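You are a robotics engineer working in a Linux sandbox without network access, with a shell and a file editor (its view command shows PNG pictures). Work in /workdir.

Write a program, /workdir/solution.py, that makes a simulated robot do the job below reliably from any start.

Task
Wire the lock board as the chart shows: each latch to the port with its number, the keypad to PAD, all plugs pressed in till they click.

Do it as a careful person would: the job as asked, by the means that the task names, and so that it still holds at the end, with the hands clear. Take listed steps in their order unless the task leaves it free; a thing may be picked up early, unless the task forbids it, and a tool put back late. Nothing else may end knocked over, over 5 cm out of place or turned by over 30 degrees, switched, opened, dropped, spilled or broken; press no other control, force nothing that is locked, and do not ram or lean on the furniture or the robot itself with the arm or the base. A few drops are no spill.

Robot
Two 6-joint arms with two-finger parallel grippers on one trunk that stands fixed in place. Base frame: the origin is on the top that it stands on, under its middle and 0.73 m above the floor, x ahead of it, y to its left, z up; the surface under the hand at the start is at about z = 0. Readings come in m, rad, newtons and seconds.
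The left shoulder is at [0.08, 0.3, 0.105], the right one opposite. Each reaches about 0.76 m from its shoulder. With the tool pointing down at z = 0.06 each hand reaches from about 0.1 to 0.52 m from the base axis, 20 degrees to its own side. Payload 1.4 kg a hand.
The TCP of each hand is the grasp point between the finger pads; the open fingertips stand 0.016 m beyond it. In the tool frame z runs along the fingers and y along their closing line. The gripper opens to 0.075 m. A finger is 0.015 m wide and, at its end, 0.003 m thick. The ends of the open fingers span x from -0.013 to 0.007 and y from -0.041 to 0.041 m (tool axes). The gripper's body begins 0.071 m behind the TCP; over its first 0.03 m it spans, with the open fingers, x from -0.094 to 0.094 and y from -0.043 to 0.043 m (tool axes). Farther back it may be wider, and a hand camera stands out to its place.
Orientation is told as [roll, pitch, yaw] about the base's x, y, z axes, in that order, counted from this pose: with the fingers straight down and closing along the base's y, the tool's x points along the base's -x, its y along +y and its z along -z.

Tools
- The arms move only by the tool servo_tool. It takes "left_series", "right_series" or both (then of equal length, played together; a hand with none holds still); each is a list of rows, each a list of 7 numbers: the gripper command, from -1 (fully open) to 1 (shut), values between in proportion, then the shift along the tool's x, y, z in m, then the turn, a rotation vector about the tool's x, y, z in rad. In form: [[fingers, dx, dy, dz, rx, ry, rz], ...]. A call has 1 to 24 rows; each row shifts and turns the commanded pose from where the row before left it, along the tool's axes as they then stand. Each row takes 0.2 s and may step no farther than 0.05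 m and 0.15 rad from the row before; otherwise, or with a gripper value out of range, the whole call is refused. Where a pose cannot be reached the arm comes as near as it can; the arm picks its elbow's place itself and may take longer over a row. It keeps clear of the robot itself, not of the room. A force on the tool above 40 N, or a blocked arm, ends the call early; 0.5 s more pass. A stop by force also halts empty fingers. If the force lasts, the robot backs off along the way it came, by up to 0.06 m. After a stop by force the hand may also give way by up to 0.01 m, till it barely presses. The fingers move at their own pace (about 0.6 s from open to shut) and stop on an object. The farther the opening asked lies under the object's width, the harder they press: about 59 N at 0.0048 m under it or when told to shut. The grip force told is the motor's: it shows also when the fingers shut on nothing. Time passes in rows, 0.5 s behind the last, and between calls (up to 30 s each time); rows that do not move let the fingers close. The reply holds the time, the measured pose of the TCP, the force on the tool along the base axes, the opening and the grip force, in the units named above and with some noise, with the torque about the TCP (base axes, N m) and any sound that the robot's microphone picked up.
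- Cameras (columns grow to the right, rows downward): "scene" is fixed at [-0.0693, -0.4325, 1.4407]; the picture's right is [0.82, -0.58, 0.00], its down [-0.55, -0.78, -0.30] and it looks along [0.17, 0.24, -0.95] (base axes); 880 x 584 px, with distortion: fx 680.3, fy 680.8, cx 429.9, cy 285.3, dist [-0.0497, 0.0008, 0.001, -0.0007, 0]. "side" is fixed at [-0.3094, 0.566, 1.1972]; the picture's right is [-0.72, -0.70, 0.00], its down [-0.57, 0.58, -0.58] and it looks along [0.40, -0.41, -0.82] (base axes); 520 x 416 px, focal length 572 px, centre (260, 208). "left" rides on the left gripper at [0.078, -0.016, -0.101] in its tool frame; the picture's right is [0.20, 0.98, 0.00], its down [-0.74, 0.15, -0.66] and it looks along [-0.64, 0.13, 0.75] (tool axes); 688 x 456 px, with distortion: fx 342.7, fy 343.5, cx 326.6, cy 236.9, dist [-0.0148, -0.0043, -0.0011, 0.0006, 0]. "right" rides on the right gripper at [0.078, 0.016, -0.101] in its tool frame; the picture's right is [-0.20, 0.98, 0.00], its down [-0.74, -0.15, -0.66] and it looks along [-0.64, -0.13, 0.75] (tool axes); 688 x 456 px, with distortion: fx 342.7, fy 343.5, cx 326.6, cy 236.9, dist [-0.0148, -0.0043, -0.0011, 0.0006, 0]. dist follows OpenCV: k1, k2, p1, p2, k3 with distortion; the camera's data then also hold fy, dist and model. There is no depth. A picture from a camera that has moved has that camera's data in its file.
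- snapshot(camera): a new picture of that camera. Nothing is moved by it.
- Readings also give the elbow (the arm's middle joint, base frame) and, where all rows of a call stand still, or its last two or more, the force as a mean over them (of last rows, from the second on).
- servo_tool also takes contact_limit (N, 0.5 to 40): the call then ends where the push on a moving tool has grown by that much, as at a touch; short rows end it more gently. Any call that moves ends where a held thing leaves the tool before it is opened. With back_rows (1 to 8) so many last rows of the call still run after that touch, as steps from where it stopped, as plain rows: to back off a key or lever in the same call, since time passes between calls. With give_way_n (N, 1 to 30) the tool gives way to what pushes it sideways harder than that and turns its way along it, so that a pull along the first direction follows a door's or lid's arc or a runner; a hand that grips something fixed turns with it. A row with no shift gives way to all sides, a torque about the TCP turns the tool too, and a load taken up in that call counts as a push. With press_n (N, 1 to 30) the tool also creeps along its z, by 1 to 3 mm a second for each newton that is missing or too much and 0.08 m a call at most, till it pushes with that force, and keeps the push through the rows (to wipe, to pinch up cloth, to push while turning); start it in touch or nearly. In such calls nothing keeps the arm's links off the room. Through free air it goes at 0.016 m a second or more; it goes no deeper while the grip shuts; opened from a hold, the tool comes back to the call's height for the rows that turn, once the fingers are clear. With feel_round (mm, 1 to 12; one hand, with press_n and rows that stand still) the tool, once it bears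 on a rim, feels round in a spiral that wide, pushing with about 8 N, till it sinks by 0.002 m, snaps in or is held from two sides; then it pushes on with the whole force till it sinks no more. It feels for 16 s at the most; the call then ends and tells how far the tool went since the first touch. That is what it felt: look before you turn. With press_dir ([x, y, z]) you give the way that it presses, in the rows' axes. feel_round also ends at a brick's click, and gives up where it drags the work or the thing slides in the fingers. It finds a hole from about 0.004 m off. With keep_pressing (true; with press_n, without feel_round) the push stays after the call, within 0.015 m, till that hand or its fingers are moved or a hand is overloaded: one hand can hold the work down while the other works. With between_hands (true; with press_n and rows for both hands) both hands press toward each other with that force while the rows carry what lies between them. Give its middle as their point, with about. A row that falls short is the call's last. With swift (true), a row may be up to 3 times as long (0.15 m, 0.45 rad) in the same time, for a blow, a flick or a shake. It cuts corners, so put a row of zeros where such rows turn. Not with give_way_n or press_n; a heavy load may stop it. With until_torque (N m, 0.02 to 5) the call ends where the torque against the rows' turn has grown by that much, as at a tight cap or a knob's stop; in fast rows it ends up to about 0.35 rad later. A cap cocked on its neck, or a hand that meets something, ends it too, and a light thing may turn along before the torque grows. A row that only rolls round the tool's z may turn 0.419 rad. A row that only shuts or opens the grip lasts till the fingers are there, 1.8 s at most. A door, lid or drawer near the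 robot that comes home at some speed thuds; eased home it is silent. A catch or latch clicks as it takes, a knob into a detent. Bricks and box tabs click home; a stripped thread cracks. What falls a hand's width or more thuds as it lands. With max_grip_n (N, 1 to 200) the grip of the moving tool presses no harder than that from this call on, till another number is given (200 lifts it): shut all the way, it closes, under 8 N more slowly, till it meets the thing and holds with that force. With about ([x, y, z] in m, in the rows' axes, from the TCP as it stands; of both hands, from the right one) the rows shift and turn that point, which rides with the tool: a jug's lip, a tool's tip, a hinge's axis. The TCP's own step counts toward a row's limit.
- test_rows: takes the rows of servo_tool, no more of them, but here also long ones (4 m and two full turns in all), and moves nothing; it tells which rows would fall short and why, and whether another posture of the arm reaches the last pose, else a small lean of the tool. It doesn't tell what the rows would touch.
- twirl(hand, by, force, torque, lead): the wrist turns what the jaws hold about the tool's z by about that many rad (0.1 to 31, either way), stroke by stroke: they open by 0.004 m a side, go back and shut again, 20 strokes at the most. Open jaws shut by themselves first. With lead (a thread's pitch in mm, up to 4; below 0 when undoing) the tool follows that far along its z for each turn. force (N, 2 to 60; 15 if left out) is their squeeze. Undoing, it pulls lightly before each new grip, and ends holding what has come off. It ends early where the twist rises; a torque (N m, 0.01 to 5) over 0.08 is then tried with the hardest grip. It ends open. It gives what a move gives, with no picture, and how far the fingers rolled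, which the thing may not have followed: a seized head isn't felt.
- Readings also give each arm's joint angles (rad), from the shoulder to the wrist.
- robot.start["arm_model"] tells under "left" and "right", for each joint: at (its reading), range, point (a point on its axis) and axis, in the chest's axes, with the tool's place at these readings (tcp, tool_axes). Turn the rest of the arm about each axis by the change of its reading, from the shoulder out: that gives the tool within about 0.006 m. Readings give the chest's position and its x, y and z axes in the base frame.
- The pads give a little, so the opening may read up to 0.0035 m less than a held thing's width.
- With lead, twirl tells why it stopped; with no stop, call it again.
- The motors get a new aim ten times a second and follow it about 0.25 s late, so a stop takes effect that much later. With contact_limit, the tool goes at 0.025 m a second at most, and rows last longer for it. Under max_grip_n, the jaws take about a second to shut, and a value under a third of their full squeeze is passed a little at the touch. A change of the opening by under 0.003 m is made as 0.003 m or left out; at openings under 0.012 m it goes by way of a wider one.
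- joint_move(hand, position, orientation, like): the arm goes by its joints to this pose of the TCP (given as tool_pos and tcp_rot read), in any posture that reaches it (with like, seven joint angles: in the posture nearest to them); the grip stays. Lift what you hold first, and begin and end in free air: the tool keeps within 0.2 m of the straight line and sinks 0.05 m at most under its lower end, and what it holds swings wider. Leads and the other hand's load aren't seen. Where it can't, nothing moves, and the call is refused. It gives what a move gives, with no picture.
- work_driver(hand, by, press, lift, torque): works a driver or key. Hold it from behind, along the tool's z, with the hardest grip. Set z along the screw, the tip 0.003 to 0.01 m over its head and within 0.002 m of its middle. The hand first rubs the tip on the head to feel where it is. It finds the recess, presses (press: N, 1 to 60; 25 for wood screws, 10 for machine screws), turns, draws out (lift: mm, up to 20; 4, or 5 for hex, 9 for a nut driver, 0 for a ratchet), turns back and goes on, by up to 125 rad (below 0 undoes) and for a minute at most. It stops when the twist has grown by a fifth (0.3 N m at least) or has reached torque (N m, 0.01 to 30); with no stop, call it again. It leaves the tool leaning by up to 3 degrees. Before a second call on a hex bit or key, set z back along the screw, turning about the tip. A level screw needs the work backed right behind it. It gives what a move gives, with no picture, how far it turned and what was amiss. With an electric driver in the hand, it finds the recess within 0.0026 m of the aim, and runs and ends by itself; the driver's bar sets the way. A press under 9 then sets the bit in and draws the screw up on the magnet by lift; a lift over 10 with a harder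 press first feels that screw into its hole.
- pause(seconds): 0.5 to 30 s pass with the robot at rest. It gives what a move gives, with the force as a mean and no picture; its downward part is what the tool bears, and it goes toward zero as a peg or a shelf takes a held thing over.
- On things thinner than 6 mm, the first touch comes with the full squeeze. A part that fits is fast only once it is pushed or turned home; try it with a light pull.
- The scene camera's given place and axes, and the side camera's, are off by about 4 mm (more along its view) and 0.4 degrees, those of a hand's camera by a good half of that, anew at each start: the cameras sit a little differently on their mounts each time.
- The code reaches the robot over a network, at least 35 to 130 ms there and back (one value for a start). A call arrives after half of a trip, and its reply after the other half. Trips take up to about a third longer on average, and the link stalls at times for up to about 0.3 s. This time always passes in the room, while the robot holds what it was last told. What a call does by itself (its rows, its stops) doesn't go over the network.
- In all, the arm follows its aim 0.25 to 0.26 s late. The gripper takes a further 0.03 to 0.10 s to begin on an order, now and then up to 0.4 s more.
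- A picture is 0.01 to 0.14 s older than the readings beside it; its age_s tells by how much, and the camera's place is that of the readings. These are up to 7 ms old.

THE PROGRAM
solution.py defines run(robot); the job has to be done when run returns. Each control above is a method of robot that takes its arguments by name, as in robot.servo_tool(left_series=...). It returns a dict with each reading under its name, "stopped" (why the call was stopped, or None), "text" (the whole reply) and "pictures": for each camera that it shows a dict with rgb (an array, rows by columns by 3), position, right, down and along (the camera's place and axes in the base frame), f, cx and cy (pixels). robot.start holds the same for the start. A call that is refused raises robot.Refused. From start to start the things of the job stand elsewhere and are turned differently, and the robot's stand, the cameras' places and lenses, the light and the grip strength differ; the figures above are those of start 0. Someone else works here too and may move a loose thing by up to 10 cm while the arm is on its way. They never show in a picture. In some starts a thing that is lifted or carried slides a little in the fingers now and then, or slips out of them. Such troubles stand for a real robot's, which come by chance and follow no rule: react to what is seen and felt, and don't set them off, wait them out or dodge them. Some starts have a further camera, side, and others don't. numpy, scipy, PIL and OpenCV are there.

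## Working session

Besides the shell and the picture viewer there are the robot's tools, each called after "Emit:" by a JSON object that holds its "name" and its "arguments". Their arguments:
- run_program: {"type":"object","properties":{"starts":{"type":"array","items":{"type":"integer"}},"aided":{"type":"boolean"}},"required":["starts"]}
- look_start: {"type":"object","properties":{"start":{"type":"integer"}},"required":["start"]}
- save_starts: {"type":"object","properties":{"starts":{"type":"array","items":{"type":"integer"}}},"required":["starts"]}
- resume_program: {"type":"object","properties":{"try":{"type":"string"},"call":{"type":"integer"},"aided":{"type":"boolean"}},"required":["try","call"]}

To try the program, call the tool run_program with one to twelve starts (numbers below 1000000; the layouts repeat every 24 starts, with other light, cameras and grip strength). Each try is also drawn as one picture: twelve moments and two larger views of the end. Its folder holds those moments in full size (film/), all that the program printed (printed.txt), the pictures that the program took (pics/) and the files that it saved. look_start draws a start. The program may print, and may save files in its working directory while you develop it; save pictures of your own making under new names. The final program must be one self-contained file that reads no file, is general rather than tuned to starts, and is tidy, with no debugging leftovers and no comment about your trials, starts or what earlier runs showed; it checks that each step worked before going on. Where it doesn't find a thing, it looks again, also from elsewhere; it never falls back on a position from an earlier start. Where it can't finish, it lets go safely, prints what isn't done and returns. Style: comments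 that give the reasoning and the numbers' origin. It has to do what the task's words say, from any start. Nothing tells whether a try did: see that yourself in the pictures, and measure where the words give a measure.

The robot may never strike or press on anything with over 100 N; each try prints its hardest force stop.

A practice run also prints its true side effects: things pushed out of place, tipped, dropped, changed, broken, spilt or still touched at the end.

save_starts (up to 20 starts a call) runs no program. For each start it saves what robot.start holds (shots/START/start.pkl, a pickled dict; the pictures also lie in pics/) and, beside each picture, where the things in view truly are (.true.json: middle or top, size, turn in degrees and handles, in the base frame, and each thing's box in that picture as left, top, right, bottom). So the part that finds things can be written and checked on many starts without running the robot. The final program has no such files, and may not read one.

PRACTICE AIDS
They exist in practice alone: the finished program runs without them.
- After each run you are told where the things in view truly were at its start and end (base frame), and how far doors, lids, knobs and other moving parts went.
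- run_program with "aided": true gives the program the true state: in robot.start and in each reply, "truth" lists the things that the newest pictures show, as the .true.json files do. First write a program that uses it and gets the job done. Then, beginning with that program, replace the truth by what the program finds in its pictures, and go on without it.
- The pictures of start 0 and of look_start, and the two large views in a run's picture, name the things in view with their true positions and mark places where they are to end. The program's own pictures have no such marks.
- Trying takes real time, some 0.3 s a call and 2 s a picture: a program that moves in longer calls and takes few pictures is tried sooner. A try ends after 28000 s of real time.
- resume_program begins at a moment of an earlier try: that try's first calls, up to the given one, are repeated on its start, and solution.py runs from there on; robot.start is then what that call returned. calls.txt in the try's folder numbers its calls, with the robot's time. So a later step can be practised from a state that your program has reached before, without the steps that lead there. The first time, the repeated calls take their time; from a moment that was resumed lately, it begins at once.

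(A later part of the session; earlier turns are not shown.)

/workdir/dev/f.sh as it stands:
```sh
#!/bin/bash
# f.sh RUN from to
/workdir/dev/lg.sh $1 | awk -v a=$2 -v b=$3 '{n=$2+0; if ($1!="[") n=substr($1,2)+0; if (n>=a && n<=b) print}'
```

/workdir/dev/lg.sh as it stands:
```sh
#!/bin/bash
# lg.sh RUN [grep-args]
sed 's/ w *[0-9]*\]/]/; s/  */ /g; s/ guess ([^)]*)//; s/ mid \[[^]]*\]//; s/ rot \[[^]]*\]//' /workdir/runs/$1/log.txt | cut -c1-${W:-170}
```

Emit:
{"name": "run_program", "arguments": {"starts": [120,121,122,123,124,125,126,127,128,129,130,131], "aided": false}}

```text
start 120: the program ran to its end; ended at 1157 s after 729 calls; force stops 2, the hardest at 40 N; side effects: none; picture: runs/052_start120/film.png
truly, at the start (base frame, m): red lead middle [0.175, 0.276, 0.003]; red plug middle [0.132, 0.189, 0.007], turned -13.0 degrees; red plug middle [0.179, 0.179, 0.007], turned -13.0 degrees; red lead middle [0.272, -0.47, 0.004]; red plug middle [0.254, -0.377, 0.007], turned -152.0 degrees; red plug middle [0.209, -0.394, 0.007], turned -154.0 degrees; red lead middle [0.336, 0.357, 0.003]; red plug middle [0.286, 0.274, 0.007], turned -17.0 degrees; red plug middle [0.332, 0.26, 0.007], turned -17.0 degrees; red lead middle [0.321, -0.431, 0.003]; red plug middle [0.343, -0.338, 0.007], turned 178.0 degrees; red plug middle [0.297, -0.337, 0.007], turned -172.0 degrees; red lead middle [0.525, 0.354, 0.003]; red plug middle [0.461, 0.281, 0.007], turned -27.0 degrees; red plug middle [0.504, 0.259, 0.007], turned -27.0 degrees; red lead middle [0.418, -0.45, 0.003]
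truly, at the end (base frame, m): red lead middle [0.373, 0.012, 0.044]; red plug middle [0.407, -0.072, 0.034], turned 150.0 degrees; red plug middle [0.31, 0.105, 0.031], turned -61.0 degrees; red lead middle [0.377, -0.149, 0.057]; red plug middle [0.31, -0.195, 0.031], turned -150.0 degrees; red plug middle [0.365, -0.073, 0.032], turned 0.0 degrees; red lead middle [0.402, 0.032, 0.064]; red plug middle [0.365, -0.017, 0.032], turned 179.0 degrees; red plug middle [0.39, 0.105, 0.031], turned -61.0 degrees; red lead middle [0.42, -0.115, 0.048]; red plug middle [0.47, -0.195, 0.031], turned -120.0 degrees; red plug middle [0.407, -0.017, 0.032], turned -104.0 degrees; red lead middle [0.482, 0.026, 0.049]; red plug middle [0.47, 0.105, 0.031], turned -60.0 degrees; red plug middle [0.45, -0.018, 0.031], turned -59.0 degrees; red lead middle [0.461, -0.132, 0.066]
seated 14 t 1157.0 wall 2123

start 121: the program ran to its end; ended at 1424 s after 889 calls; force stops 1, the hardest at 40 N; side effects: none; picture: runs/052_start121/film.png
truly, at the start (base frame, m): red lead middle [0.154, 0.64, 0.003]; red plug middle [0.174, 0.545, 0.007], turned 26.0 degrees; red plug middle [0.217, 0.567, 0.007], turned 26.0 degrees; red lead middle [0.118, -0.085, 0.003]; red plug middle [0.173, -0.017, 0.007], turned 157.0 degrees; red plug middle [0.129, 0.002, 0.007], turned 157.0 degrees; red lead middle [0.292, 0.674, 0.003]; red plug middle [0.276, 0.578, 0.007], turned 5.0 degrees; red plug middle [0.324, 0.582, 0.007], turned 5.0 degrees; red lead middle [0.322, -0.115, 0.003]; red plug middle [0.338, -0.019, 0.007], turned -175.0 degrees; red plug middle [0.29, -0.023, 0.007], turned -175.0 degrees; red lead middle [0.494, 0.614, 0.003]; red plug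 middle [0.461, 0.522, 0.007], turned -5.0 degrees; red plug middle [0.509, 0.518, 0.007], turned -5.0 degrees; red lead middle [0.419, -0.153, 0.003]
truly, at the end (base frame, m): red lead middle [0.369, 0.302, 0.054]; red plug middle [0.408, 0.226, 0.034], turned -47.0 degrees; red plug middle [0.31, 0.405, 0.031], turned -46.0 degrees; red lead middle [0.451, 0.19, 0.056]; red plug middle [0.39, 0.105, 0.032], turned -165.0 degrees; red plug middle [0.449, 0.227, 0.033], turned 46.0 degrees; red lead middle [0.339, 0.352, 0.083]; red plug middle [0.39, 0.405, 0.031], turned -30.0 degrees; red plug middle [0.366, 0.283, 0.031], turned -167.0 degrees; red lead middle [0.443, 0.209, 0.041]; red plug middle [0.47, 0.106, 0.031], turned -151.0 degrees; red plug middle [0.408, 0.283, 0.032], turned -149.0 degrees; red lead middle [0.493, 0.338, 0.101]; red plug middle [0.45, 0.283, 0.031], turned -75.0 degrees; red plug middle [0.47, 0.405, 0.032], turned -61.0 degrees; red lead middle [0.36, 0.15, 0.052]
Setback: the plug does not click into port 5
seated 14 t 1424.3 wall 2819

start 122: the program ran to its end; ended at 1148 s after 699 calls; force stops 0; side effects: none; picture: runs/052_start122/film.png
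truly, at the start (base frame, m): red lead middle [0.166, 0.566, 0.003]; red plug middle [0.101, 0.494, 0.007], turned -28.0 degrees; red plug middle [0.144, 0.471, 0.007], turned -28.0 degrees; red lead middle [0.111, -0.022, 0.003]; red plug middle [0.146, 0.068, 0.007], turned 173.0 degrees; red plug middle [0.098, 0.074, 0.007], turned 173.0 degrees; red lead middle [0.303, 0.652, 0.003]; red plug middle [0.306, 0.555, 0.007], turned 16.0 degrees; red plug middle [0.352, 0.568, 0.007], turned 16.0 degrees; red lead middle [0.314, -0.167, 0.004]; red plug middle [0.331, -0.068, 0.007], turned -177.0 degrees; red plug middle [0.277, -0.079, 0.007], turned -174.0 degrees; red lead middle [0.483, 0.641, 0.003]; red plug middle [0.438, 0.555, 0.007], turned -14.0 degrees; red plug middle [0.485, 0.544, 0.007], turned -14.0 degrees; red lead middle [0.493, -0.138, 0.003]
truly, at the end (base frame, m): red lead middle [0.39, 0.338, 0.107]; red plug middle [0.366, 0.283, 0.031], turned -30.0 degrees; red plug middle [0.39, 0.405, 0.031], turned -16.0 degrees; red lead middle [0.454, 0.152, 0.088]; red plug middle [0.39, 0.105, 0.031], turned -150.0 degrees; red plug middle [0.45, 0.227, 0.031], turned -30.0 degrees; red lead middle [0.381, 0.309, 0.069]; red plug middle [0.31, 0.405, 0.031], turned -16.0 degrees; red plug middle [0.407, 0.227, 0.032], turned -90.0 degrees; red lead middle [0.309, 0.184, 0.085]; red plug middle [0.366, 0.227, 0.031], turned -119.0 degrees; red plug middle [0.31, 0.105, 0.031], turned -165.0 degrees; red lead middle [0.451, 0.356, 0.059]; red plug middle [0.47, 0.406, 0.032], turned -30.0 degrees; red plug middle [0.45, 0.282, 0.032], turned 149.0 degrees; red lead middle [0.466, 0.206, 0.057]
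Setback: the plug can't be pushed in as it is held
seated 14 t 1148.2 wall 2070

start 123: the program ran to its end; ended at 1365 s after 853 calls; force stops 0; side effects: none; picture: runs/052_start123/film.png
truly, at the start (base frame, m): red lead middle [0.133, 0.545, 0.003]; red plug middle [0.128, 0.448, 0.007], turned 11.0 degrees; red plug middle [0.175, 0.457, 0.007], turned 11.0 degrees; red lead middle [0.142, -0.084, 0.003]; red plug middle [0.17, 0.009, 0.007], turned 177.0 degrees; red plug middle [0.122, 0.011, 0.007], turned 177.0 degrees; red lead middle [0.26, 0.66, 0.003]; red plug middle [0.284, 0.566, 0.007], turned 28.0 degrees; red plug middle [0.326, 0.589, 0.007], turned 28.0 degrees; red lead middle [0.284, -0.144, 0.004]; red plug middle [0.348, -0.071, 0.007], turned 153.0 degrees; red plug middle [0.305, -0.049, 0.007], turned 153.0 degrees; red lead middle [0.488, 0.667, 0.003]; red plug middle [0.439, 0.584, 0.007], turned -16.0 degrees; red plug middle [0.485, 0.57, 0.007], turned -16.0 degrees; red lead middle [0.444, -0.126, 0.003]
truly, at the end (base frame, m): red lead middle [0.345, 0.367, 0.052]; red plug middle [0.367, 0.283, 0.032], turned -16.0 degrees; red plug middle [0.39, 0.405, 0.032], turned -13.0 degrees; red lead middle [0.386, 0.172, 0.055]; red plug middle [0.39, 0.105, 0.031], turned -165.0 degrees; red plug middle [0.45, 0.227, 0.031], turned -91.0 degrees; red lead middle [0.367, 0.317, 0.05]; red plug middle [0.31, 0.405, 0.031], turned -30.0 degrees; red plug middle [0.408, 0.227, 0.031], turned -90.0 degrees; red lead middle [0.427, 0.168, 0.038]; red plug middle [0.419, 0.279, 0.026], turned 53.0 degrees; red plug middle [0.47, 0.105, 0.031], turned -165.0 degrees; red lead middle [0.432, 0.344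, 0.047]; red plug middle [0.47, 0.405, 0.032], turned -30.0 degrees; red plug middle [0.45, 0.283, 0.031], turned -76.0 degrees; red lead middle [0.324, 0.155, 0.093]
Setback: the plug does not click into PAD
Setback: the plug is no longer where it was
seated 14 t 1365.3 wall 2441

start 124: the program ran to its end; ended at 1190 s after 702 calls; force stops 0; side effects: none; picture: runs/052_start124/film.png
truly, at the start (base frame, m): red lead middle [0.154, 0.594, 0.003]; red plug middle [0.116, 0.505, 0.007], turned -9.0 degrees; red plug middle [0.163, 0.498, 0.007], turned -9.0 degrees; red lead middle [0.247, -0.124, 0.004]; red plug middle [0.238, -0.027, 0.007], turned -161.0 degrees; red plug middle [0.193, -0.043, 0.007], turned -160.0 degrees; red lead middle [0.382, 0.662, 0.003]; red plug middle [0.311, 0.597, 0.007], turned -34.0 degrees; red plug middle [0.351, 0.571, 0.007], turned -33.0 degrees; red lead middle [0.286, -0.171, 0.005]; red plug middle [0.34, -0.088, 0.007], turned 164.0 degrees; red plug middle [0.286, -0.075, 0.008], turned 163.0 degrees; red lead middle [0.439, 0.643, 0.004]; red plug middle [0.445, 0.546, 0.007], turned 18.0 degrees; red plug middle [0.491, 0.562, 0.007], turned 19.0 degrees; red lead middle [0.47, -0.149, 0.003]
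truly, at the end (base frame, m): red lead middle [0.391, 0.323, 0.047]; red plug middle [0.408, 0.227, 0.031], turned -75.0 degrees; red plug middle [0.31, 0.405, 0.031], turned -16.0 degrees; red lead middle [0.376, 0.151, 0.049]; red plug middle [0.31, 0.105, 0.031], turned -165.0 degrees; red plug middle [0.366, 0.227, 0.031], turned -165.0 degrees; red lead middle [0.498, 0.337, 0.097]; red plug middle [0.45, 0.283, 0.031], turned -30.0 degrees; red plug middle [0.47, 0.405, 0.031], turned -60.0 degrees; red lead middle [0.447, 0.211, 0.046]; red plug middle [0.408, 0.283, 0.031], turned -104.0 degrees; red plug middle [0.47, 0.105, 0.031], turned 120.0 degrees; red lead middle [0.409, 0.339, 0.061]; red plug middle [0.39, 0.405, 0.032], turned -31.0 degrees; red plug middle [0.366, 0.283, 0.031], turned -104.0 degrees; red lead middle [0.448, 0.165, 0.05]
Setback: the plug can't be pushed in as it is held
seated 14 t 1190.2 wall 2130

start 125: the program ran to its end; ended at 160 s after 139 calls; force stops 0; side effects: none; picture: runs/052_start125/film.png
truly, at the start (base frame, m): red lead middle [0.144, 0.603, 0.003]; red plug middle [0.151, 0.506, 0.007], turned 18.0 degrees; red plug middle [0.196, 0.521, 0.007], turned 18.0 degrees; red lead middle [0.222, -0.15, 0.004]; red plug middle [0.261, -0.062, 0.007], turned 170.0 degrees; red plug middle [0.213, -0.052, 0.007], turned 170.0 degrees; red lead middle [0.281, 0.668, 0.003]; red plug middle [0.317, 0.578, 0.007], turned 36.0 degrees; red plug middle [0.356, 0.606, 0.007], turned 36.0 degrees; red lead middle [0.315, -0.156, 0.003]; red plug middle [0.353, -0.067, 0.007], turned 171.0 degrees; red plug middle [0.306, -0.059, 0.007], turned 171.0 degrees; red lead middle [0.562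, 0.63, 0.003]; red plug middle [0.499, 0.557, 0.007], turned -27.0 degrees; red plug middle [0.541, 0.535, 0.007], turned -27.0 degrees; red lead middle [0.478, -0.16, 0.003]
truly, at the end (base frame, m): red lead middle [0.144, 0.603, 0.003]; red plug middle [0.151, 0.506, 0.007], turned 18.0 degrees; red plug middle [0.196, 0.521, 0.007], turned 18.0 degrees; red lead middle [0.194, -0.157, 0.004]; red plug middle [0.253, -0.082, 0.007], turned 156.0 degrees; red plug middle [0.193, -0.053, 0.007], turned 168.0 degrees; red lead middle [0.281, 0.668, 0.003]; red plug middle [0.317, 0.578, 0.007], turned 36.0 degrees; red plug middle [0.356, 0.606, 0.007], turned 36.0 degrees; red lead middle [0.315, -0.156, 0.003]; red lead middle [0.562, 0.63, 0.003]; red plug middle [0.499, 0.557, 0.007], turned -27.0 degrees; red plug middle [0.541, 0.535, 0.007], turned -27.0 degrees; red lead middle [0.478, -0.16, 0.003]; blue lead middle [0.201, -0.183, 0.004]; blue plug middle [0.106, -0.191, 0.007], turned -65.0 degrees
Setback: it found no way there; nothing moved
Setback: the left arm was stopped: out of reach
Setback: it found no way there; nothing moved
Setback: the left arm was stopped: out of reach
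Setback: the left arm was stopped: out of reach
Setback: the left arm was stopped: out of reach
Setback: it found no way there; nothing moved
Setback: the left arm was stopped: out of reach
Setback: the left arm was stopped: out of reach
Setback: the left arm was stopped: out of reach
Setback: the left arm was stopped: out of reach
Setback: the left arm was stopped: out of reach
Setback: the left arm was stopped: out of reach
Setback: the left arm was stopped: out of reach
Setback: the left arm was stopped: out of reach
Setback: the left arm was stopped: out of reach
Setback: the left arm was stopped: out of reach
Setback: the left arm was stopped: out of reach
Setback: the left arm was stopped: out of reach
Setback: the left arm was stopped: out of reach
seated 0 t 159.6 wall 146

start 126: the program ran to its end; ended at 1650 s after 1015 calls; force stops 0; side effects: none; picture: runs/052_start126/film.png
truly, at the start (base frame, m): red lead middle [0.167, 0.523, 0.003]; red plug middle [0.126, 0.435, 0.007], turned -11.0 degrees; red plug middle [0.173, 0.426, 0.007], turned -11.0 degrees; red lead middle [0.169, -0.103, 0.003]; red plug middle [0.166, -0.007, 0.007], turned -166.0 degrees; red plug middle [0.12, -0.018, 0.007], turned -164.0 degrees; red lead middle [0.297, 0.64, 0.003]; red plug middle [0.287, 0.543, 0.007], turned 8.0 degrees; red plug middle [0.334, 0.55, 0.007], turned 8.0 degrees; red lead middle [0.352, -0.13, 0.003]; red plug middle [0.36, -0.033, 0.007], turned -170.0 degrees; red plug middle [0.313, -0.041, 0.007], turned -170.0 degrees; red lead middle [0.402, 0.644, 0.003]; red plug middle [0.39, 0.547, 0.007], turned 7.0 degrees; red plug middle [0.438, 0.554, 0.007], turned 7.0 degrees; red lead middle [0.461, -0.152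, 0.003]
truly, at the end (base frame, m): red lead middle [0.378, 0.329, 0.045]; red plug middle [0.366, 0.283, 0.031], turned -166.0 degrees; red plug middle [0.391, 0.405, 0.032], turned 46.0 degrees; red lead middle [0.447, 0.162, 0.045]; red plug middle [0.39, 0.105, 0.032], turned -75.0 degrees; red plug middle [0.45, 0.227, 0.031], turned -31.0 degrees; red lead middle [0.389, 0.32, 0.053]; red plug middle [0.31, 0.405, 0.031], turned -31.0 degrees; red plug middle [0.409, 0.228, 0.034], turned 60.0 degrees; red lead middle [0.423, 0.171, 0.036]; red plug middle [0.47, 0.105, 0.032], turned -150.0 degrees; red plug middle [0.408, 0.283, 0.031], turned -48.0 degrees; red lead middle [0.491, 0.333, 0.088]; red plug middle [0.47, 0.405, 0.031], turned -45.0 degrees; red plug middle [0.451, 0.283, 0.032], turned 105.0 degrees; red lead middle [0.366, 0.165, 0.044]
Setback: the plug is no longer where it was
Setback: the plug does not click into port 5
Setback: the plug can't be pushed in as it is held
seated 14 t 1649.6 wall 3053

start 127: the program ran to its end; ended at 1886 s after 1037 calls; force stops 1, the hardest at 40 N; side effects: none; picture: runs/052_start127/film.png
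truly, at the start (base frame, m): red lead middle [0.184, 0.565, 0.003]; red plug middle [0.11, 0.502, 0.007], turned -35.0 degrees; red plug middle [0.15, 0.474, 0.007], turned -35.0 degrees; red lead middle [0.202, -0.155, 0.003]; red plug middle [0.22, -0.06, 0.007], turned -177.0 degrees; red plug middle [0.172, -0.063, 0.007], turned -177.0 degrees; red lead middle [0.303, 0.667, 0.003]; red plug middle [0.299, 0.57, 0.007], turned 11.0 degrees; red plug middle [0.346, 0.58, 0.007], turned 11.0 degrees; red lead middle [0.336, -0.15, 0.003]; red plug middle [0.336, -0.053, 0.007], turned -166.0 degrees; red plug middle [0.289, -0.065, 0.007], turned -166.0 degrees; red lead middle [0.392, 0.668, 0.003]; red plug middle [0.398, 0.572, 0.007], turned 18.0 degrees; red plug middle [0.444, 0.586, 0.007], turned 18.0 degrees; red lead middle [0.404, -0.143, 0.003]
truly, at the end (base frame, m): red lead middle [0.397, 0.338, 0.053]; red plug middle [0.366, 0.283, 0.031], turned -150.0 degrees; red plug middle [0.39, 0.405, 0.031], turned 135.0 degrees; red lead middle [0.309, 0.184, 0.066]; red plug middle [0.31, 0.105, 0.032], turned -165.0 degrees; red plug middle [0.366, 0.227, 0.031], turned 76.0 degrees; red lead middle [0.374, 0.332, 0.078]; red plug middle [0.31, 0.405, 0.032], turned -16.0 degrees; red plug middle [0.408, 0.227, 0.032], turned 61.0 degrees; red lead middle [0.422, 0.17, 0.056]; red plug middle [0.408, 0.283, 0.031], turned 28.0 degrees; red plug middle [0.47, 0.105, 0.031], turned 15.0 degrees; red lead middle [0.45, 0.337, 0.039]; red plug middle [0.47, 0.405, 0.031], turned -30.0 degrees; red plug middle [0.45, 0.283, 0.031], turned 15.0 degrees; red lead middle [0.46, 0.159, 0.063]
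Setback: the plug does not click into latch 2
Setback: the plug can't be taken as it lies
The plug has come out of port 3
seated 14 t 1886.0 wall 3428

start 128: the program ran to its end; ended at 1440 s after 880 calls; force stops 2, the hardest at 40 N; side effects: none; picture: runs/052_start128/film.png
truly, at the start (base frame, m): red lead middle [0.205, 0.653, 0.003]; red plug middle [0.166, 0.564, 0.007], turned -9.0 degrees; red plug middle [0.213, 0.556, 0.007], turned -9.0 degrees; red lead middle [0.223, -0.116, 0.003]; red plug middle [0.214, -0.02, 0.007], turned -160.0 degrees; red plug middle [0.168, -0.036, 0.007], turned -160.0 degrees; red lead middle [0.298, 0.655, 0.003]; red plug middle [0.293, 0.558, 0.007], turned 11.0 degrees; red plug middle [0.34, 0.567, 0.007], turned 11.0 degrees; red lead middle [0.344, -0.131, 0.003]; red plug middle [0.347, -0.034, 0.007], turned -167.0 degrees; red plug middle [0.3, -0.045, 0.007], turned -167.0 degrees; red lead middle [0.437, 0.632, 0.003]; red plug middle [0.382, 0.552, 0.007], turned -21.0 degrees; red plug middle [0.427, 0.535, 0.007], turned -21.0 degrees; red lead middle [0.424, -0.125, 0.003]
truly, at the end (base frame, m): red lead middle [0.476, 0.346, 0.116]; red plug middle [0.45, 0.283, 0.031], turned -31.0 degrees; red plug middle [0.47, 0.405, 0.031], turned -45.0 degrees; red lead middle [0.45, 0.151, 0.094]; red plug middle [0.39, 0.105, 0.031], turned -135.0 degrees; red plug middle [0.45, 0.227, 0.031], turned -121.0 degrees; red lead middle [0.343, 0.308, 0.063]; red plug middle [0.31, 0.405, 0.031], turned -15.0 degrees; red plug middle [0.408, 0.227, 0.031], turned 60.0 degrees; red lead middle [0.461, 0.207, 0.048]; red plug middle [0.408, 0.283, 0.032], turned 121.0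 degrees; red plug middle [0.47, 0.105, 0.032], turned 136.0 degrees; red lead middle [0.372, 0.358, 0.117]; red plug middle [0.366, 0.284, 0.031], turned -30.0 degrees; red plug middle [0.39, 0.405, 0.031], turned -45.0 degrees; red lead middle [0.374, 0.156, 0.04]
Setback: the left arm was stopped: stopped in row 4 (left hand): the held thing left the tool; the commanded pose is now the measured one
Setback: the plug can't be pushed in as it is held
Setback: the fingers hold no plug by its body
Setback: the fingers hold no plug by its body
Setback: the left arm does not reach
seated 14 t 1439.6 wall 2582

start 129: the program ran to its end; ended at 1180 s after 668 calls; force stops 0; side effects: none; picture: runs/052_start129/film.png
truly, at the start (base frame, m): red lead middle [0.132, 0.527, 0.003]; red lead middle [0.142, -0.039, 0.003]; red plug middle [0.174, 0.052, 0.007], turned 175.0 degrees; red plug middle [0.126, 0.056, 0.007], turned 175.0 degrees; red lead middle [0.317, 0.68, 0.003]; red plug middle [0.295, 0.585, 0.007], turned 1.0 degrees; red plug middle [0.343, 0.586, 0.007], turned 1.0 degrees; red lead middle [0.35, -0.159, 0.003]; red plug middle [0.363, -0.063, 0.007], turned -173.0 degrees; red plug middle [0.315, -0.069, 0.007], turned -173.0 degrees; red lead middle [0.514, 0.647, 0.003]; red plug middle [0.473, 0.56, 0.007], turned -11.0 degrees; red plug middle [0.52, 0.551, 0.007], turned -11.0 degrees; red lead middle [0.433, -0.115, 0.003]; red plug middle [0.451, -0.02, 0.007], turned -177.0 degrees; red plug middle [0.404, -0.023, 0.007], turned -177.0 degrees
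truly, at the end (base frame, m): red lead middle [0.489, 0.341, 0.107]; red plug middle [0.45, 0.283, 0.031], turned -75.0 degrees; red plug middle [0.47, 0.405, 0.031], turned -31.0 degrees; red lead middle [0.411, 0.145, 0.067]; red plug middle [0.39, 0.105, 0.031], turned -165.0 degrees; red plug middle [0.45, 0.227, 0.031], turned 151.0 degrees; red lead middle [0.372, 0.317, 0.061]; red plug middle [0.31, 0.405, 0.031], turned -30.0 degrees; red plug middle [0.408, 0.227, 0.031], turned -91.0 degrees; red lead middle [0.412, 0.178, 0.059]; red plug middle [0.47, 0.105, 0.031], turned -165.0 degrees; red plug middle [0.407, 0.284, 0.032], turned -149.0 degrees; red lead middle [0.411, 0.317, 0.057]; red plug middle [0.366, 0.283, 0.031], turned -104.0 degrees; red plug middle [0.39, 0.405, 0.031], turned -30.0 degrees; red lead middle [0.362, 0.134, 0.075]
Setback: the left arm was stopped: stopped in row 4 (left hand): the held thing left the tool; the commanded pose is now the measured one
seated 14 t 1179.8 wall 2074

start 130: the program ran to its end; ended at 1488 s after 867 calls; force stops 1, the hardest at 40 N; side effects: none; picture: runs/052_start130/film.png
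truly, at the start (base frame, m): red lead middle [0.227, 0.368, 0.003]; red plug middle [0.215, 0.272, 0.007], turned 7.0 degrees; red plug middle [0.263, 0.278, 0.007], turned 7.0 degrees; red lead middle [0.235, -0.446, 0.005]; red plug middle [0.264, -0.354, 0.007], turned 178.0 degrees; red plug middle [0.217, -0.35, 0.007], turned 176.0 degrees; red lead middle [0.338, 0.372, 0.003]; red plug middle [0.309, 0.279, 0.007], turned -4.0 degrees; red plug middle [0.357, 0.276, 0.007], turned -4.0 degrees; red lead middle [0.317, -0.42, 0.003]; red plug middle [0.358, -0.332, 0.007], turned 169.0 degrees; red plug middle [0.31, -0.323, 0.007], turned 169.0 degrees; red lead middle [0.494, 0.317, 0.003]; red plug middle [0.458, 0.228, 0.007], turned -8.0 degrees; red plug middle [0.505, 0.221, 0.007], turned -8.0 degrees; red lead middle [0.484, -0.438, 0.003]
truly, at the end (base frame, m): red lead middle [0.448, 0.045, 0.054]; red plug middle [0.47, 0.105, 0.031], turned 105.0 degrees; red plug middle [0.451, -0.017, 0.032], turned -15.0 degrees; red lead middle [0.401, -0.148, 0.062]; red plug middle [0.39, -0.195, 0.031], turned -135.0 degrees; red plug middle [0.45, -0.073, 0.031], turned 1.0 degrees; red lead middle [0.408, 0.032, 0.061]; red plug middle [0.366, -0.017, 0.031], turned 179.0 degrees; red plug middle [0.39, 0.105, 0.031], turned -62.0 degrees; red lead middle [0.412, -0.126, 0.051]; red plug middle [0.47, -0.195, 0.031], turned -135.0 degrees; red plug middle [0.408, -0.017, 0.031], turned -104.0 degrees; red lead middle [0.384, 0.03, 0.037]; red plug middle [0.31, 0.105, 0.032], turned 179.0 degrees; red plug middle [0.408, -0.073, 0.032], turned 1.0 degrees; red lead middle [0.344, -0.101, 0.056]
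Setback: the plug is no longer where it was
The plug has come out of PAD
Setback: the right arm was stopped: stopped in row 1 (right hand): the force on the tool passed its limit at 40 N (the readings are from after the stop); the commanded pose is now the measured one
Setback: the plug is no longer where it was
Setback: the plug is no longer where it was
Setback: the fingers hold no plug by its body
Setback: the fingers hold no plug by its body
seated 14 t 1487.6 wall 2510

start 131: the program ran to its end; ended at 2366 s after 1438 calls; force stops 1, the hardest at 40 N; side effects: none; picture: runs/052_start131/film.png
truly, at the start (base frame, m): red lead middle [0.199, 0.286, 0.003]; red plug middle [0.195, 0.189, 0.007], turned 12.0 degrees; red plug middle [0.242, 0.199, 0.007], turned 12.0 degrees; red lead middle [0.196, -0.475, 0.003]; red plug middle [0.202, -0.378, 0.007], turned -169.0 degrees; red plug middle [0.155, -0.387, 0.007], turned -168.0 degrees; red lead middle [0.332, 0.305, 0.003]; red plug middle [0.283, 0.221, 0.007], turned -17.0 degrees; red lead middle [0.26, -0.462, 0.003]; red plug middle [0.291, -0.371, 0.007], turned 174.0 degrees; red plug middle [0.243, -0.365, 0.007], turned 174.0 degrees; red lead middle [0.49, 0.28, 0.003]; red plug middle [0.422, 0.212, 0.007], turned -31.0 degrees; red plug middle [0.463, 0.187, 0.007], turned -31.0 degrees; red lead middle [0.45, -0.461, 0.003]; red plug middle [0.493, -0.375, 0.007], turned 168.0 degrees
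truly, at the end (base frame, m): red lead middle [0.392, 0.212, 0.014]; red plug middle [0.342, 0.197, 0.007], turned 71.0 degrees; red plug middle [0.486, 0.246, 0.007], turned -105.0 degrees; red lead middle [0.367, -0.197, 0.089]; red plug middle [0.31, -0.245, 0.031], turned -150.0 degrees; red plug middle [0.364, -0.123, 0.033], turned -135.0 degrees; red lead middle [0.346, -0.057, 0.056]; red plug middle [0.408, -0.123, 0.032], turned 150.0 degrees; red lead middle [0.46, -0.196, 0.082]; red plug middle [0.39, -0.245, 0.031], turned -135.0 degrees; red plug middle [0.45, -0.123, 0.031], turned -105.0 degrees; red lead middle [0.38, -0.023, 0.044]; red plug middle [0.389, 0.054, 0.032], turned -53.0 degrees; red plug middle [0.365, -0.067, 0.032], turned -104.0 degrees; red lead middle [0.429, -0.172, 0.043]; red plug middle [0.47, -0.245, 0.031], turned -135.0 degrees
Setback: the right arm was stopped: stopped in row 4 (right hand): the held thing left the tool; the commanded pose is now the measured one
Setback: the fingers hold no plug by its body
Setback: something holds the left hand back
Setback: the plug does not click into port 1
Setback: the plug is no longer where it was
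Setback: the plug can't be pushed in as it is held
Setback: the plug is no longer where it was
Setback: the right arm was stopped: stopped in row 1 (right hand): the held thing left the tool; the commanded pose is now the measured one
Setback: the plug is no longer where it was
Setback: the plug is no longer where it was
Setback: the right arm was stopped: stopped in row 4 (right hand): the held thing left the tool; the commanded pose is now the measured one
Setback: the plug keeps moving
Setback: the plug sits badly in the fingers
Setback: the plug keeps moving
Setback: the plug keeps moving
Setback: the plug keeps moving
Setback: the plug is no longer where it was
Setback: the plug keeps moving
Setback: the plug is no longer where it was
Setback: the plug has turned in the fingers
Setback: the plug keeps moving
seated 12 t 2365.8 wall 3925
```

```bash
cd /workdir; W=200 dev/lg.sh 052_start125 | head -70; tail -5 runs/052_start125/calls.txt
```

```text
[ 0 0.0] plate score 0.36 [409.2 267.1 18. ] 0.0
[ 3 6.0] plate score 0.21 [409.7 266.3 18. ] 0.0
[ 3 6.0] plate [409.2 267.1 18. ] 0.0 chart (np.float64(-300.0), np.float64(150.0)) spots 266 mounts [array([ 79.4, -15.4, -105.4]), array([ 78.2, 15.8, -99.7])]
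[ 3 6.0] === CONNECT blue keypad PAD
[ 5 10.0] plate score 0.26 [411.1 260.9 18. ] -2.0
[ 5 10.0] v1 left [-39.6 92.2 133.1] f-60 t30 r0 marks 0 d[0. 0. 0.] 
[ 7 14.1] plate score 0.28 [422.6 246.2 18. ] -2.0
[ 7 14.1] v2 left [-84.9 17.2 168.3] f-146 t-13 r2 marks 22 d[ 0.7 15.1 -4.8] 
[ 9 17.9] v3 left [-294.2 -355.9 173.5] f-150 t30 r-1 marks 0 d[0. 0. 0.] 
[ 9 17.9] plugs (0.1s) b[-254.5 -517.5 10.3] hd-151 tl89 y0.0 q0.93; b[-278.4 -463.4 8.8] hd-155 tl89 y0.0 q0.87
[ 11 19.8] v4 left [-226.4 -290.7 199.8] f-120 t45 r0 marks 0 d[0. 0. 0.] 
[ 11 19.8] plugs (0.2s) b[-248. -513.1 15.3] hd177 tl132 y0.1 q0.91; b[-273.6 -462.3 9.2] hd-156 tl90 y0.0 q0.91
[ 13 21.7] v5 left [-317.3 -363.9 171.2] f-150 t30 r0 marks 0 d[0. 0. 0.] 
[ 13 21.7] plugs (0.1s) b[-255.3 -517.2 10.9] hd-151 tl89 y0.0 q0.94; b[-278.9 -463.5 8.6] hd-155 tl89 y0.0 q0.90
[ 15 23.7] v6 left [-131.3 -350.1 171.8] f-120 t30 r-0 marks 0 d[0. 0. 0.] 
[ 15 23.7] plugs (0.2s) b[-274. -457.5 8.2] hd-155 tl90 y0.0 q0.60
[ 18 30.5] v7 left [-304.2 -418.9 163.9] f60 t-30 r-0 marks 0 d[0. 0. 0.] 
[ 18 30.5] plugs (0.1s) b[-253.7 -516.9 13.6] hd-151 tl89 y0.0 q0.94; b[-277. -464.1 11. ] hd-156 tl89 y0.0 q0.87
[ 18 30.5] best of 2: 11.4 b[-277. -464.1 11. ] hd-156 tl89 y0.0 q0.87 left [-270.5 -461.2 18.7] f-156 t44 r0
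[ 21 38.8] v8 left [-235. -446.1 59.7] f-156 t44 r0 marks 0 d[0. 0. 0.] 
[ 21 38.8] plugs (0.2s) b[-276.1 -455.5 10.1] hd-155 tl90 y0.0 q0.93; b[-252.4 -509.1 10.1] hd-149 tl89 y0.1 q0.91
[ 21 38.8] track b[-276.1 -455.5 10.1] hd-155 tl90 y0.0 q0.93 
[ 21 38.8] grasp 7.1 [-269.7 -452.3 17.8] f-155 t45 r-2 (x-0.3 y0.0 z10.5 a45) 0.032
[ 23 40.4] v9 left [-253.3 -444.8 30.4] f-154 t45 r-1 marks 0 d[0. 0. 0.] 
[ 23 40.4] track b[-279.7 -456.7 10.1] hd-155 tl88 y0.1 q0.92 
[ 25 42.7] settled off [15.9 2.7 10.3]
[ 26 43.7] bear [-4.2 -0.7 -2.7] aim [-279.2 -456.5 9.6] got [-277.4 -456.9 20.3] F [5. 0.1 8.4]
[ 29 47.8] !! short out of reach, approached as far as the arm can: row 1 (row 1: the arm would meet the robot's body; short by 0.024 m and 0.035 rad)
[ 29 47.8] RECOVER Traceback (most recent call last):
 File "solution.py", line 2236, in attempt
 step(*args)
 ~~~~^^^^^^^
 File "solution.py", line 2326, in new
 r = old(self, *a, **k)
 File "solution.py", line 2145, in connect
 self.seat(planner, socket, self.pick(planner, grasp), HIGH, self.laying(planner, other))
 ~~~~~~~~~^^^^^^^^^^^^^^^^
 File "solution.py", line 1919, in pick
 arm.through([room.raised(arm, pose[0][2] + 0.05)])
 ~~~~~~~~~~~^^^^^^^^^^^^^^^^^^^^^^^^^^^^^^^^^^^^^^^
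 File "solution.py", line 1084, in through
 self.send(commands, **options)
 ~~~~~~~~~^^^^^^^^^^^^^^^^^^^^^
 File "solution.py", line 1051, in send
 self.rebase()
 ~~~~~~~~~~~^^
 File "solution.py", line 1060, in rebase
 self.read(self.robot.joint_move(hand=self.hand, position=p.tolist(), orientation=angles.tolist(),
 ~~~~~~~~~~~~~~~~~~~~~^^^^^^^^^^^^^^^^^^^^^^^^^^^^^^^^^^^^^^^^^^^^^^^^^^^^^^^^^^^^^^^^^^
 like=self.command.tolist()))
 ^^^^^^^^^^^^^^^^^^^^^^^^^^^
 File "solution.py", line 2301, in call
 r = getattr(self._r, name)(**kw)
 ~~~~~~~~~~~~^^
Refused: it found no way there; nothing moved

[ 31 49.4] !! short d out of reach, approached as far as the arm can: row 1 (row 1: the arm would meet the robot's body; short by 0.039 m and 0.0 rad)
[ 33 51.3] !! short d out of reach, approached as far as the arm can: row 1 (row 1: the arm would meet the robot's body; short by 0.017 m and 0.0 rad)
[ 33 51.3] === CONNECT blue keypad PAD
[ 34 52.7] !! short out of reach, approached as far as the arm can: row 1 (row 1: the arm would meet the robot's body; short by 0.023 m and 0.14 rad)
[ 35 53.5] RECOVER <run_path>.Setback: the left arm was stopped: out of reach
[ 38 57.5] === CONNECT blue keypad PAD
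[ 40 62.6] v10 left [-276.6 -327.9 175. ] f90 t-30 r-0 marks 0 d[0. 0. 0.] 
[ 40 62.6] plugs (0.1s) b[-290.8 -469.1 10.8] hd-159 tl89 y0.0 q0.94; b[-282.3 -515.1 12.5] hd-159 tl89 y0.0 q0.89
[ 40 62.6] best of 2: 16.1 b[-282.3 -515.1 12.5] hd-159 tl89 y0.0 q0.89 left [-276.3 -510.7 20.1] f-159 t34 r-15
[ 42 69.5] v11 left [-251.1 -487.8 64.5] f-159 t34 r-15 marks 0 d[0. 0. 0.] 
127 149.3 s servo_tool
128 150.0 s servo_tool
129 150.8 s joint_move
130 156.2 s servo_tool
131 159.6 s servo_tool
```

```bash
cd /workdir; for s in 120 121 126 123; do echo "#### $s"; W=170 dev/lg.sh 052_start$s | grep "CONNECT\|RECOVER\|!! .*stopped s\|pop\|RAISED\|rise port 5\|SWEEP" | tail -32; done
```

```text
#### 120
[ 395 678.5] === CONNECT red port 5 latch 5
[ 452 753.2] === CONNECT red latch 3 port 3
[ 488 837.9] !! servo_tool heard snap stopped stopped in row 6 (left hand): the force on the tool passed its limit at 40 N (the readings are from after the stop); the com
[ 493 843.0] === CONNECT red port 3 latch 3
[ 538 902.6] === CONNECT red latch 1 port 1
[ 583 980.3] !! servo_tool heard snap stopped stopped in row 6 (left hand): the force on the tool passed its limit at 40 N (the readings are from after the stop); the com
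[ 588 985.4] === CONNECT red port 1 latch 1
[ 636 1046.6] === CONNECT inspect
[ 638 1048.2] rise port 5: -0.19 w2.7 []
[ 640 1050.2] rise port 5: 3.38 w3.0 []
[ 642 1052.4] rise port 5: 4.25 w5.8 []
[ 644 1054.4] rise port 5: 0.13 w2.5 []
[ 644 1054.4] RAISED {'port 5': np.float64(2.4)}
[ 644 1054.4] === CONNECT press port 5
[ 660 1077.0] === CONNECT inspect
[ 662 1078.6] rise port 5: 2.84 w3.7 []
[ 664 1080.2] rise port 5: 3.40 w4.4 []
[ 664 1080.2] RAISED {'port 5': np.float64(3.0)}
[ 664 1080.2] === CONNECT press port 5
[ 675 1094.3] !! servo_tool heard pop stopped None
[ 679 1097.0] SWEEP?
[ 692 1114.0] === CONNECT inspect
[ 694 1115.6] rise port 5: 2.16 w4.1 []
[ 696 1117.3] rise port 5: 2.41 w8.0 []
[ 696 1117.3] RAISED {'port 5': np.float64(2.2)}
[ 696 1117.3] === CONNECT press port 5
[ 707 1130.4] !! servo_tool heard pop stopped None
[ 711 1132.6] SWEEP?
[ 724 1149.7] === CONNECT inspect
[ 726 1151.3] rise port 5: 2.40 w5.5 []
[ 728 1152.8] rise port 5: 2.35 w7.2 []
[ 728 1152.8] RAISED {'port 5': np.float64(2.3)}
#### 121
[ 684 1154.9] === CONNECT red port 1 latch 1
[ 728 1214.3] === CONNECT inspect
[ 732 1218.8] rise port 5: 2.76 w2.7 []
[ 734 1220.2] rise port 5: 1.55 w2.4 []
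[ 736 1221.5] rise port 5: 1.42 w2.8 []
[ 736 1221.5] RAISED {'port 4': np.float64(1.2), 'port 5': np.float64(1.8)}
[ 736 1221.5] === CONNECT press port 4
[ 752 1241.2] === CONNECT press port 5
[ 767 1263.4] === CONNECT inspect
[ 769 1265.1] rise port 5: 1.80 w2.9 []
[ 771 1268.0] rise port 5: 2.85 w1.8 []
[ 773 1270.2] rise port 5: 2.67 w7.7 []
[ 773 1270.2] RAISED {'port 4': np.float64(2.3), 'port 5': np.float64(2.4)}
[ 773 1270.2] === CONNECT press port 4
[ 784 1283.7] !! servo_tool heard pop stopped None
[ 788 1288.7] SWEEP?
[ 802 1308.4] === CONNECT press port 5
[ 814 1325.6] !! servo_tool heard pop stopped None
[ 818 1328.8] SWEEP?
[ 831 1347.1] === CONNECT inspect
[ 833 1348.8] rise port 5: 1.16 w6.2 []
[ 835 1350.7] rise port 5: 1.52 w7.3 []
[ 835 1350.7] RAISED {'port 4': np.float64(2.0), 'port 5': np.float64(1.3)}
[ 835 1350.7] === CONNECT press port 4
[ 847 1365.5] !! servo_tool heard pop stopped None
[ 851 1371.1] SWEEP?
[ 864 1389.0] === CONNECT press port 5
[ 880 1412.2] === CONNECT inspect
[ 882 1413.7] rise port 5: 2.60 w5.3 []
[ 884 1416.7] rise port 5: 1.78 w2.3 []
[ 888 1421.1] rise port 5: 2.20 w3.9 []
[ 888 1421.1] RAISED {'port 5': np.float64(2.2)}
#### 126
[ 180 324.8] !! servo_tool heard pop stopped None
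[ 196 350.3] === CONNECT red port 2 latch 2
[ 239 407.5] === CONNECT red latch 4 port 4
[ 280 499.2] === CONNECT red port 4 latch 4
[ 326 562.8] === CONNECT red latch 6 port 6
[ 329 574.6] RECOVER <run_path>.Setback: the plug is no longer where it was
[ 332 578.0] === CONNECT red latch 6 port 6
[ 379 673.0] === CONNECT red port 6 latch 6
[ 431 747.2] === CONNECT red latch 5 port 5
[ 480 838.9] === CONNECT red port 5 latch 5
[ 523 905.9] SWEEP?
[ 548 939.4] SWEEP?
[ 561 957.8] RECOVER <run_path>.Setback: the plug does not click into port 5
[ 568 967.0] === CONNECT red port 5 latch 5
[ 613 1032.5] === CONNECT red latch 3 port 3
[ 647 1095.8] === CONNECT red port 3 latch 3
[ 760 1215.4] RECOVER <run_path>.Setback: the plug can't be pushed in as it is held
[ 768 1227.5] === CONNECT red port 3 latch 3
[ 783 1267.2] !! servo_tool heard pop stopped None
[ 814 1313.5] SWEEP?
[ 824 1326.4] === CONNECT red port 3 latch 3
[ 847 1379.9] !! servo_tool heard pop stopped None
[ 863 1406.5] === CONNECT red port 3 latch 3
[ 875 1432.8] !! servo_tool heard pop stopped None
[ 894 1462.1] === CONNECT red port 3 latch 3
[ 922 1505.4] === CONNECT red latch 1 port 1
[ 967 1580.8] === CONNECT red port 1 latch 1
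[1008 1638.7] === CONNECT inspect
[1010 1640.7] rise port 5: 0.15 w2.6 []
[1012 1642.9] rise port 5: -1.33 w1.5 []
[1014 1645.1] rise port 5: 0.52 w3.3 []
[1014 1645.1] RAISED {}
#### 123
[ 500 829.3] RAISED {}
[ 500 829.3] === CONNECT red latch 5 port 5
[ 556 921.7] === CONNECT red port 5 latch 5
[ 600 980.9] === CONNECT red latch 3 port 3
[ 638 1053.5] === CONNECT red port 3 latch 3
[ 683 1116.0] === CONNECT red latch 1 port 1
[ 724 1190.3] === CONNECT red port 1 latch 1
[ 781 1266.4] === CONNECT inspect
[ 783 1269.7] rise port 5: 0.28 w4.3 []
[ 785 1271.7] rise port 5: 0.84 w5.5 []
[ 787 1274.7] rise port 5: 0.34 w6.0 []
[ 789 1276.8] rise port 5: 0.07 w9.5 []
[ 789 1276.8] RAISED {'port 3': np.float64(2.1)}
[ 789 1276.8] === CONNECT press port 3
[ 805 1299.3] === CONNECT inspect
[ 807 1300.9] rise port 5: 0.49 w3.3 []
[ 809 1304.0] rise port 5: 0.14 w1.1 []
[ 811 1306.3] rise port 5: -0.15 w9.0 []
[ 813 1308.4] rise port 5: 0.40 w9.3 []
[ 815 1311.2] rise port 5: 0.08 w7.1 []
[ 817 1313.3] rise port 5: -0.00 w10.7 []
[ 817 1313.3] RAISED {'port 3': np.float64(2.7)}
[ 817 1313.3] === CONNECT press port 3
[ 828 1331.2] !! servo_tool heard pop stopped None
[ 832 1334.0] SWEEP?
[ 842 1347.6] === CONNECT inspect
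[ 844 1349.7] rise port 5: 0.44 w3.2 []
[ 846 1352.6] rise port 5: -0.04 w1.2 []
[ 848 1355.1] rise port 5: 0.22 w3.9 []
[ 850 1358.2] rise port 5: -1.11 w5.2 []
[ 852 1360.3] rise port 5: -0.00 w12.4 []
[ 852 1360.3] RAISED {}
```

```bash
cd /workdir; W=170 dev/f.sh 052_start120 664 729 | grep -v "rise [^p]\|rise port [^5]"; cat dev/z2.py; cat dev/sv.py
```

```text
[ 664 1080.2] v184 right [-65.3 -97.9 158.1] f-120 t-29 r1 marks 5 d[-1. 0.7 0.1] 
[ 664 1080.2] rise port 5: 3.40 w4.4 []
[ 664 1080.2] RAISED {'port 5': np.float64(3.0)}
[ 664 1080.2] === CONNECT press port 5
[ 664 1080.2] best of 1: 5.7 r[ 0. -28. 31.] hd0 tl0 y0.0 q1.00 right [ -3.2 -29.8 39.9] f-150 t-15 r0
[ 666 1082.7] v185 right [-16.8 -40.1 92.8] f-150 t-15 r0 marks 8 d[ 0.7 -1. -0.1] 
[ 666 1082.7] track r[ 0. -28. 31.] hd0 tl0 y0.0 q1.00 
[ 666 1082.7] grasp 1.5 [ -3.2 -29.8 39.9] f-150 t-15 r0 (x-1.3 y0.0 z9.5 a15) 0.032
[ 668 1084.5] v186 right [ -6.1 -31.1 57.1] f-150 t-15 r0 marks 4 d[ 0.5 -0.1 -0.5] 
[ 668 1084.5] track r[ 0. -28. 31.] hd0 tl0 y0.0 q1.00 
[ 669 1085.8] settled off [1.1 0.6 0.6]
[ 675 1094.3] !! servo_tool heard pop stopped None
[ 675 1094.3] bear [ 0. 0. 10.] aim [ 0. -28. 21.] got [ 11.3 -21.1 49.4] F [5.7 4.1 0.8]
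[ 675 1094.3] way out [-160. 150. 6.] f-150 t-15 r0
[ 677 1095.2] v187 right [ 4.4 -23.4 88.4] f-150 t-19 r0 marks 5 d[-0.9 1.1 -0.4] 
[ 677 1095.2] held (x-2.2 y-0.1 z9.0 a18) q0.73 span 15.0 tip [ 8.8 -20.7 58.6] 
[ 677 1095.2] cp source [ 0. -28. 31.]
[ 677 1095.2] INSERT port 5 (x-2.2 y-0.1 z9.0 a18) facing 240
[ 679 1097.0] v188 right [ 6.1 -35.3 77.6] f-120 t-18 r0 marks 6 d[-0.3 1.2 -0.2] 
[ 679 1097.0] held (x-1.6 y-0.0 z8.1 a18) q0.67 span 15.0 tip [ 8.1 -31.7 48.4] 
[ 679 1097.0] SWEEP?
[ 680 1097.0] v189 right [ 6.1 -35.3 77.5] f-120 t-18 r0 marks 6 d[-0. 0.1 -0.1] 
[ 682 1101.4] bear [ 1.1 1.1 -3. ] aim [ 18.4 -20.9 18. ] got [ 11. -27.1 18. ] F [-5.8 -4.5 3. ]
[ 683 1102.1] swept
[ 684 1104.9] land [ 8.4 -31.6 17.5] F [-1.8 -1.3 5.5]
[ 685 1104.9] v190 right [ 6.4 -34.4 46.9] f-120 t-18 r0 marks 3 d[-0.1 0.9 0.3] TIP [ 8.3 -30.6 17.8]
[ 685 1104.9] held (x-1.7 y-0.2 z8.3 a19) q0.44 span 15.0 tip [ 8.4 -30.9 17.6] 
[ 685 1104.9] GAUGED (x-1.5 y0.0 z7.8 a18) tip [ 8.2 -30.8 18. ]
[ 686 1108.0] land [ -0.1 -27.9 16.7] F [-1. 0.5 5.2]
[ 687 1108.0] v191 right [ -2.2 -31.3 45.4] f-120 t-18 r-0 marks 3 d[-0.1 -0.1 -0.3] TIP [ -0.2 -28. 16.4]
[ 688 1110.0] !! servo_tool heard snap stopped None
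[ 688 1110.0] bear [ -0. -0. -18.] aim [ 0. -28. 9.] got [ -1.2 -29. 8.8] F [-5.3 -2.9 18.7]
[ 692 1114.0] === CONNECT inspect
[ 694 1115.6] v192 right [-145.2 -114.9 148.3] f-120 t-15 r0 marks 10 d[0.1 0.6 0.6] 
[ 694 1115.6] rise port 5: 2.16 w4.1 []
[ 696 1117.3] v193 right [-64.2 -98.7 158. ] f-119 t-30 r0 marks 5 d[-0.7 0.3 0.1] 
[ 696 1117.3] rise port 5: 2.41 w8.0 []
[ 696 1117.3] RAISED {'port 5': np.float64(2.2)}
[ 696 1117.3] === CONNECT press port 5
[ 696 1117.3] best of 1: 1.7 r[ 0. -28. 31.] hd0 tl0 y0.0 q1.00 right [ -1.8 -31.2 39.9] f-120 t-15 r0
[ 698 1119.2] v194 right [ -9. -46.5 91.5] f-120 t-15 r1 marks 5 d[ 0.6 -1. -0. ] 
[ 698 1119.2] track r[ 0. -28. 31.] hd0 tl0 y0.0 q1.00 
[ 698 1119.2] grasp 1.6 [ -1.8 -31.2 39.9] f-120 t-15 r0 (x-1.3 y0.0 z9.5 a15) 0.032
[ 700 1121.0] v195 right [ -3.5 -34.1 59. ] f-120 t-15 r0 marks 4 d[-0.1 -0.2 0.3] 
[ 700 1121.0] track r[ 0. -28. 31.] hd0 tl0 y0.0 q1.00 
[ 701 1122.6] settled off [1.1 1. 1.2]
[ 707 1130.4] !! servo_tool heard pop stopped None
[ 707 1130.4] bear [ 0. 0. 10.] aim [ 0. -28. 21.] got [ 11.9 -20.1 51.2] F [ 1.8 0.9 -1. ]
[ 707 1130.4] way out [-160. 150. 6.] f-120 t-15 r0
[ 709 1131.4] v196 right [ 6. -23.4 87.1] f-120 t-19 r-2 marks 7 d[-1. 1.6 -1.1] 
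[ 709 1131.4] held (x-0.4 y-0.1 z7.0 a16) q0.72 span 15.0 tip [ 9. -20.7 58.6] 
[ 709 1131.4] cp source [ 0. -28. 31.]
[ 709 1131.4] INSERT port 5 (x-0.4 y-0.1 z7.0 a16) facing 240
[ 711 1132.6] v197 right [ 8.1 -33.9 78.8] f-120 t-17 r-0 marks 7 d[0.2 0.4 0.1] 
[ 711 1132.6] held (x0.0 y0.0 z6.6 a14) q0.72 span 15.0 tip [ 9.6 -31.4 50.5] 
[ 711 1132.6] SWEEP?
[ 712 1132.6] v198 right [ 8. -33.8 78.5] f-120 t-17 r-0 marks 6 d[-0.1 0. -0.3] 
[ 714 1136.9] bear [-1.5 -0.1 -3. ] aim [-18.3 -20.7 18. ] got [ -7.5 -20.1 17.3] F [6.1 1.3 3.3]
[ 715 1137.7] swept
[ 716 1140.4] land [ 9.2 -31.8 17.5] F [2.3 2. 7.8]
[ 717 1140.4] v199 right [ 8.2 -32.4 45.8] f-119 t-14 r0 marks 4 d[-0.2 1. -0.1] TIP [ 9. -30.8 17.4]
[ 717 1140.4] held (x0.0 y-0.0 z6.4 a14) q0.37 span 15.0 tip [ 9. -30.9 17.6] 
[ 717 1140.4] GAUGED (x0.3 y0.1 z5.9 a14) tip [ 8.7 -31.2 18. ]
[ 718 1143.5] land [ -0.3 -27.4 15.2] F [-3.5 -0.6 5.2]
[ 719 1143.5] v200 right [ -0.4 -28.7 43.3] f-120 t-14 r0 marks 4 d[ 0.3 -0.2 0.3] TIP [ -0. -27.6 15.5]
[ 720 1145.5] !! servo_tool heard snap stopped None
[ 720 1145.5] bear [ -0. -0. -18.] aim [ 0. -28. 9.] got [ -0.6 -28.3 9.3] F [-4. -1.2 20.1]
[ 724 1149.7] === CONNECT inspect
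[ 726 1151.3] v201 right [-145.9 -117.2 149.6] f-120 t-15 r-0 marks 8 d[0.4 0.3 0.6] 
[ 726 1151.3] rise port 5: 2.40 w5.5 []
[ 728 1152.8] v202 right [-64.1 -98.7 158.2] f-120 t-30 r0 marks 6 d[-0.8 0.7 0.3] 
[ 728 1152.8] rise port 5: 2.35 w7.2 []
[ 728 1152.8] RAISED {'port 5': np.float64(2.3)}
[ 729 1157.0] END seated ['keypad', 'PAD', 'latch 2', 'port 2', 'latch 4', 'port 4', 'latch 6', 'port 6', 'latch 5', 'latch 3', 'port 3', 'latch 1', 'port 1', 'port 5']
# z2.py RUN x y (plate mm) n n ...: zoom on a plate point
from sv import *
run=sys.argv[1]; x,y=float(sys.argv[2]),float(sys.argv[3]); ims=[]
for n in map(int,sys.argv[4:]):
    v=loadv(run,n); o,yaw=v.d['plate']; p=o+rot_z(yaw)@[x/1000,y/1000,0.008]
    c=v.project(p[None])[0]; r=max(30,int(0.035*v.f/norm(p-v.t)))
    M=np.float32([[170/r,0,170-170/r*c[0]],[0,170/r,170-170/r*c[1]]])
    im=cv2.warpAffine(logshow(v.rgb),M,(340,340),flags=cv2.INTER_CUBIC); cv2.putText(im,str(n),(5,20),0,.7,(0,255,255),2); ims.append(im)
grid(ims,4)
# show saved views: sv.py RUN n n n [crop]
from env import *
def loadv(run,n):
    d=pickle.load(open(glob.glob(f'/workdir/runs/{run}/v/{n:03d}.pkl')[0],'rb')); v=View.__new__(View)
    v.rgb=cv2.imdecode(d['png'],1); v.K,v.dist,v.R,v.t=d['K'],d['dist'],d['R'],d['t']; v.f=v.K[0,0]; v.cues={}; v.d=d
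    v.free=np.ones(v.rgb.shape[:2],np.float32)
    for polygon in finger_outlines(v,d['mount'],d['opening']): cv2.fillConvexPoly(v.free,np.round(polygon).astype(np.int32),0.0)
    v.free[355:]=0
    return v
def crop(v,k=2.5):
    im=cv2.resize(logshow(v.rgb)[120:310,250:420],None,fx=k,fy=k,interpolation=cv2.INTER_CUBIC); return im
if __name__=='__main__':
    run=sys.argv[1]; c='crop' in sys.argv; ims=[]
    for n in [int(a) for a in sys.argv[2:] if a!='crop']:
        v=loadv(run,n); im=crop(v) if c else v.rgb[:370,:,::-1].copy()
        cv2.putText(im,str(n),(5,20),0,.7,(0,255,255),2); ims.append(im)
    grid(ims,4 if c else 2)
```

```bash
cd /workdir/dev; python3 z2.py 052_start120 0 -28 185 186 187 189 190 191 193 196 198 199 200 202
```

```text
(no output)
```

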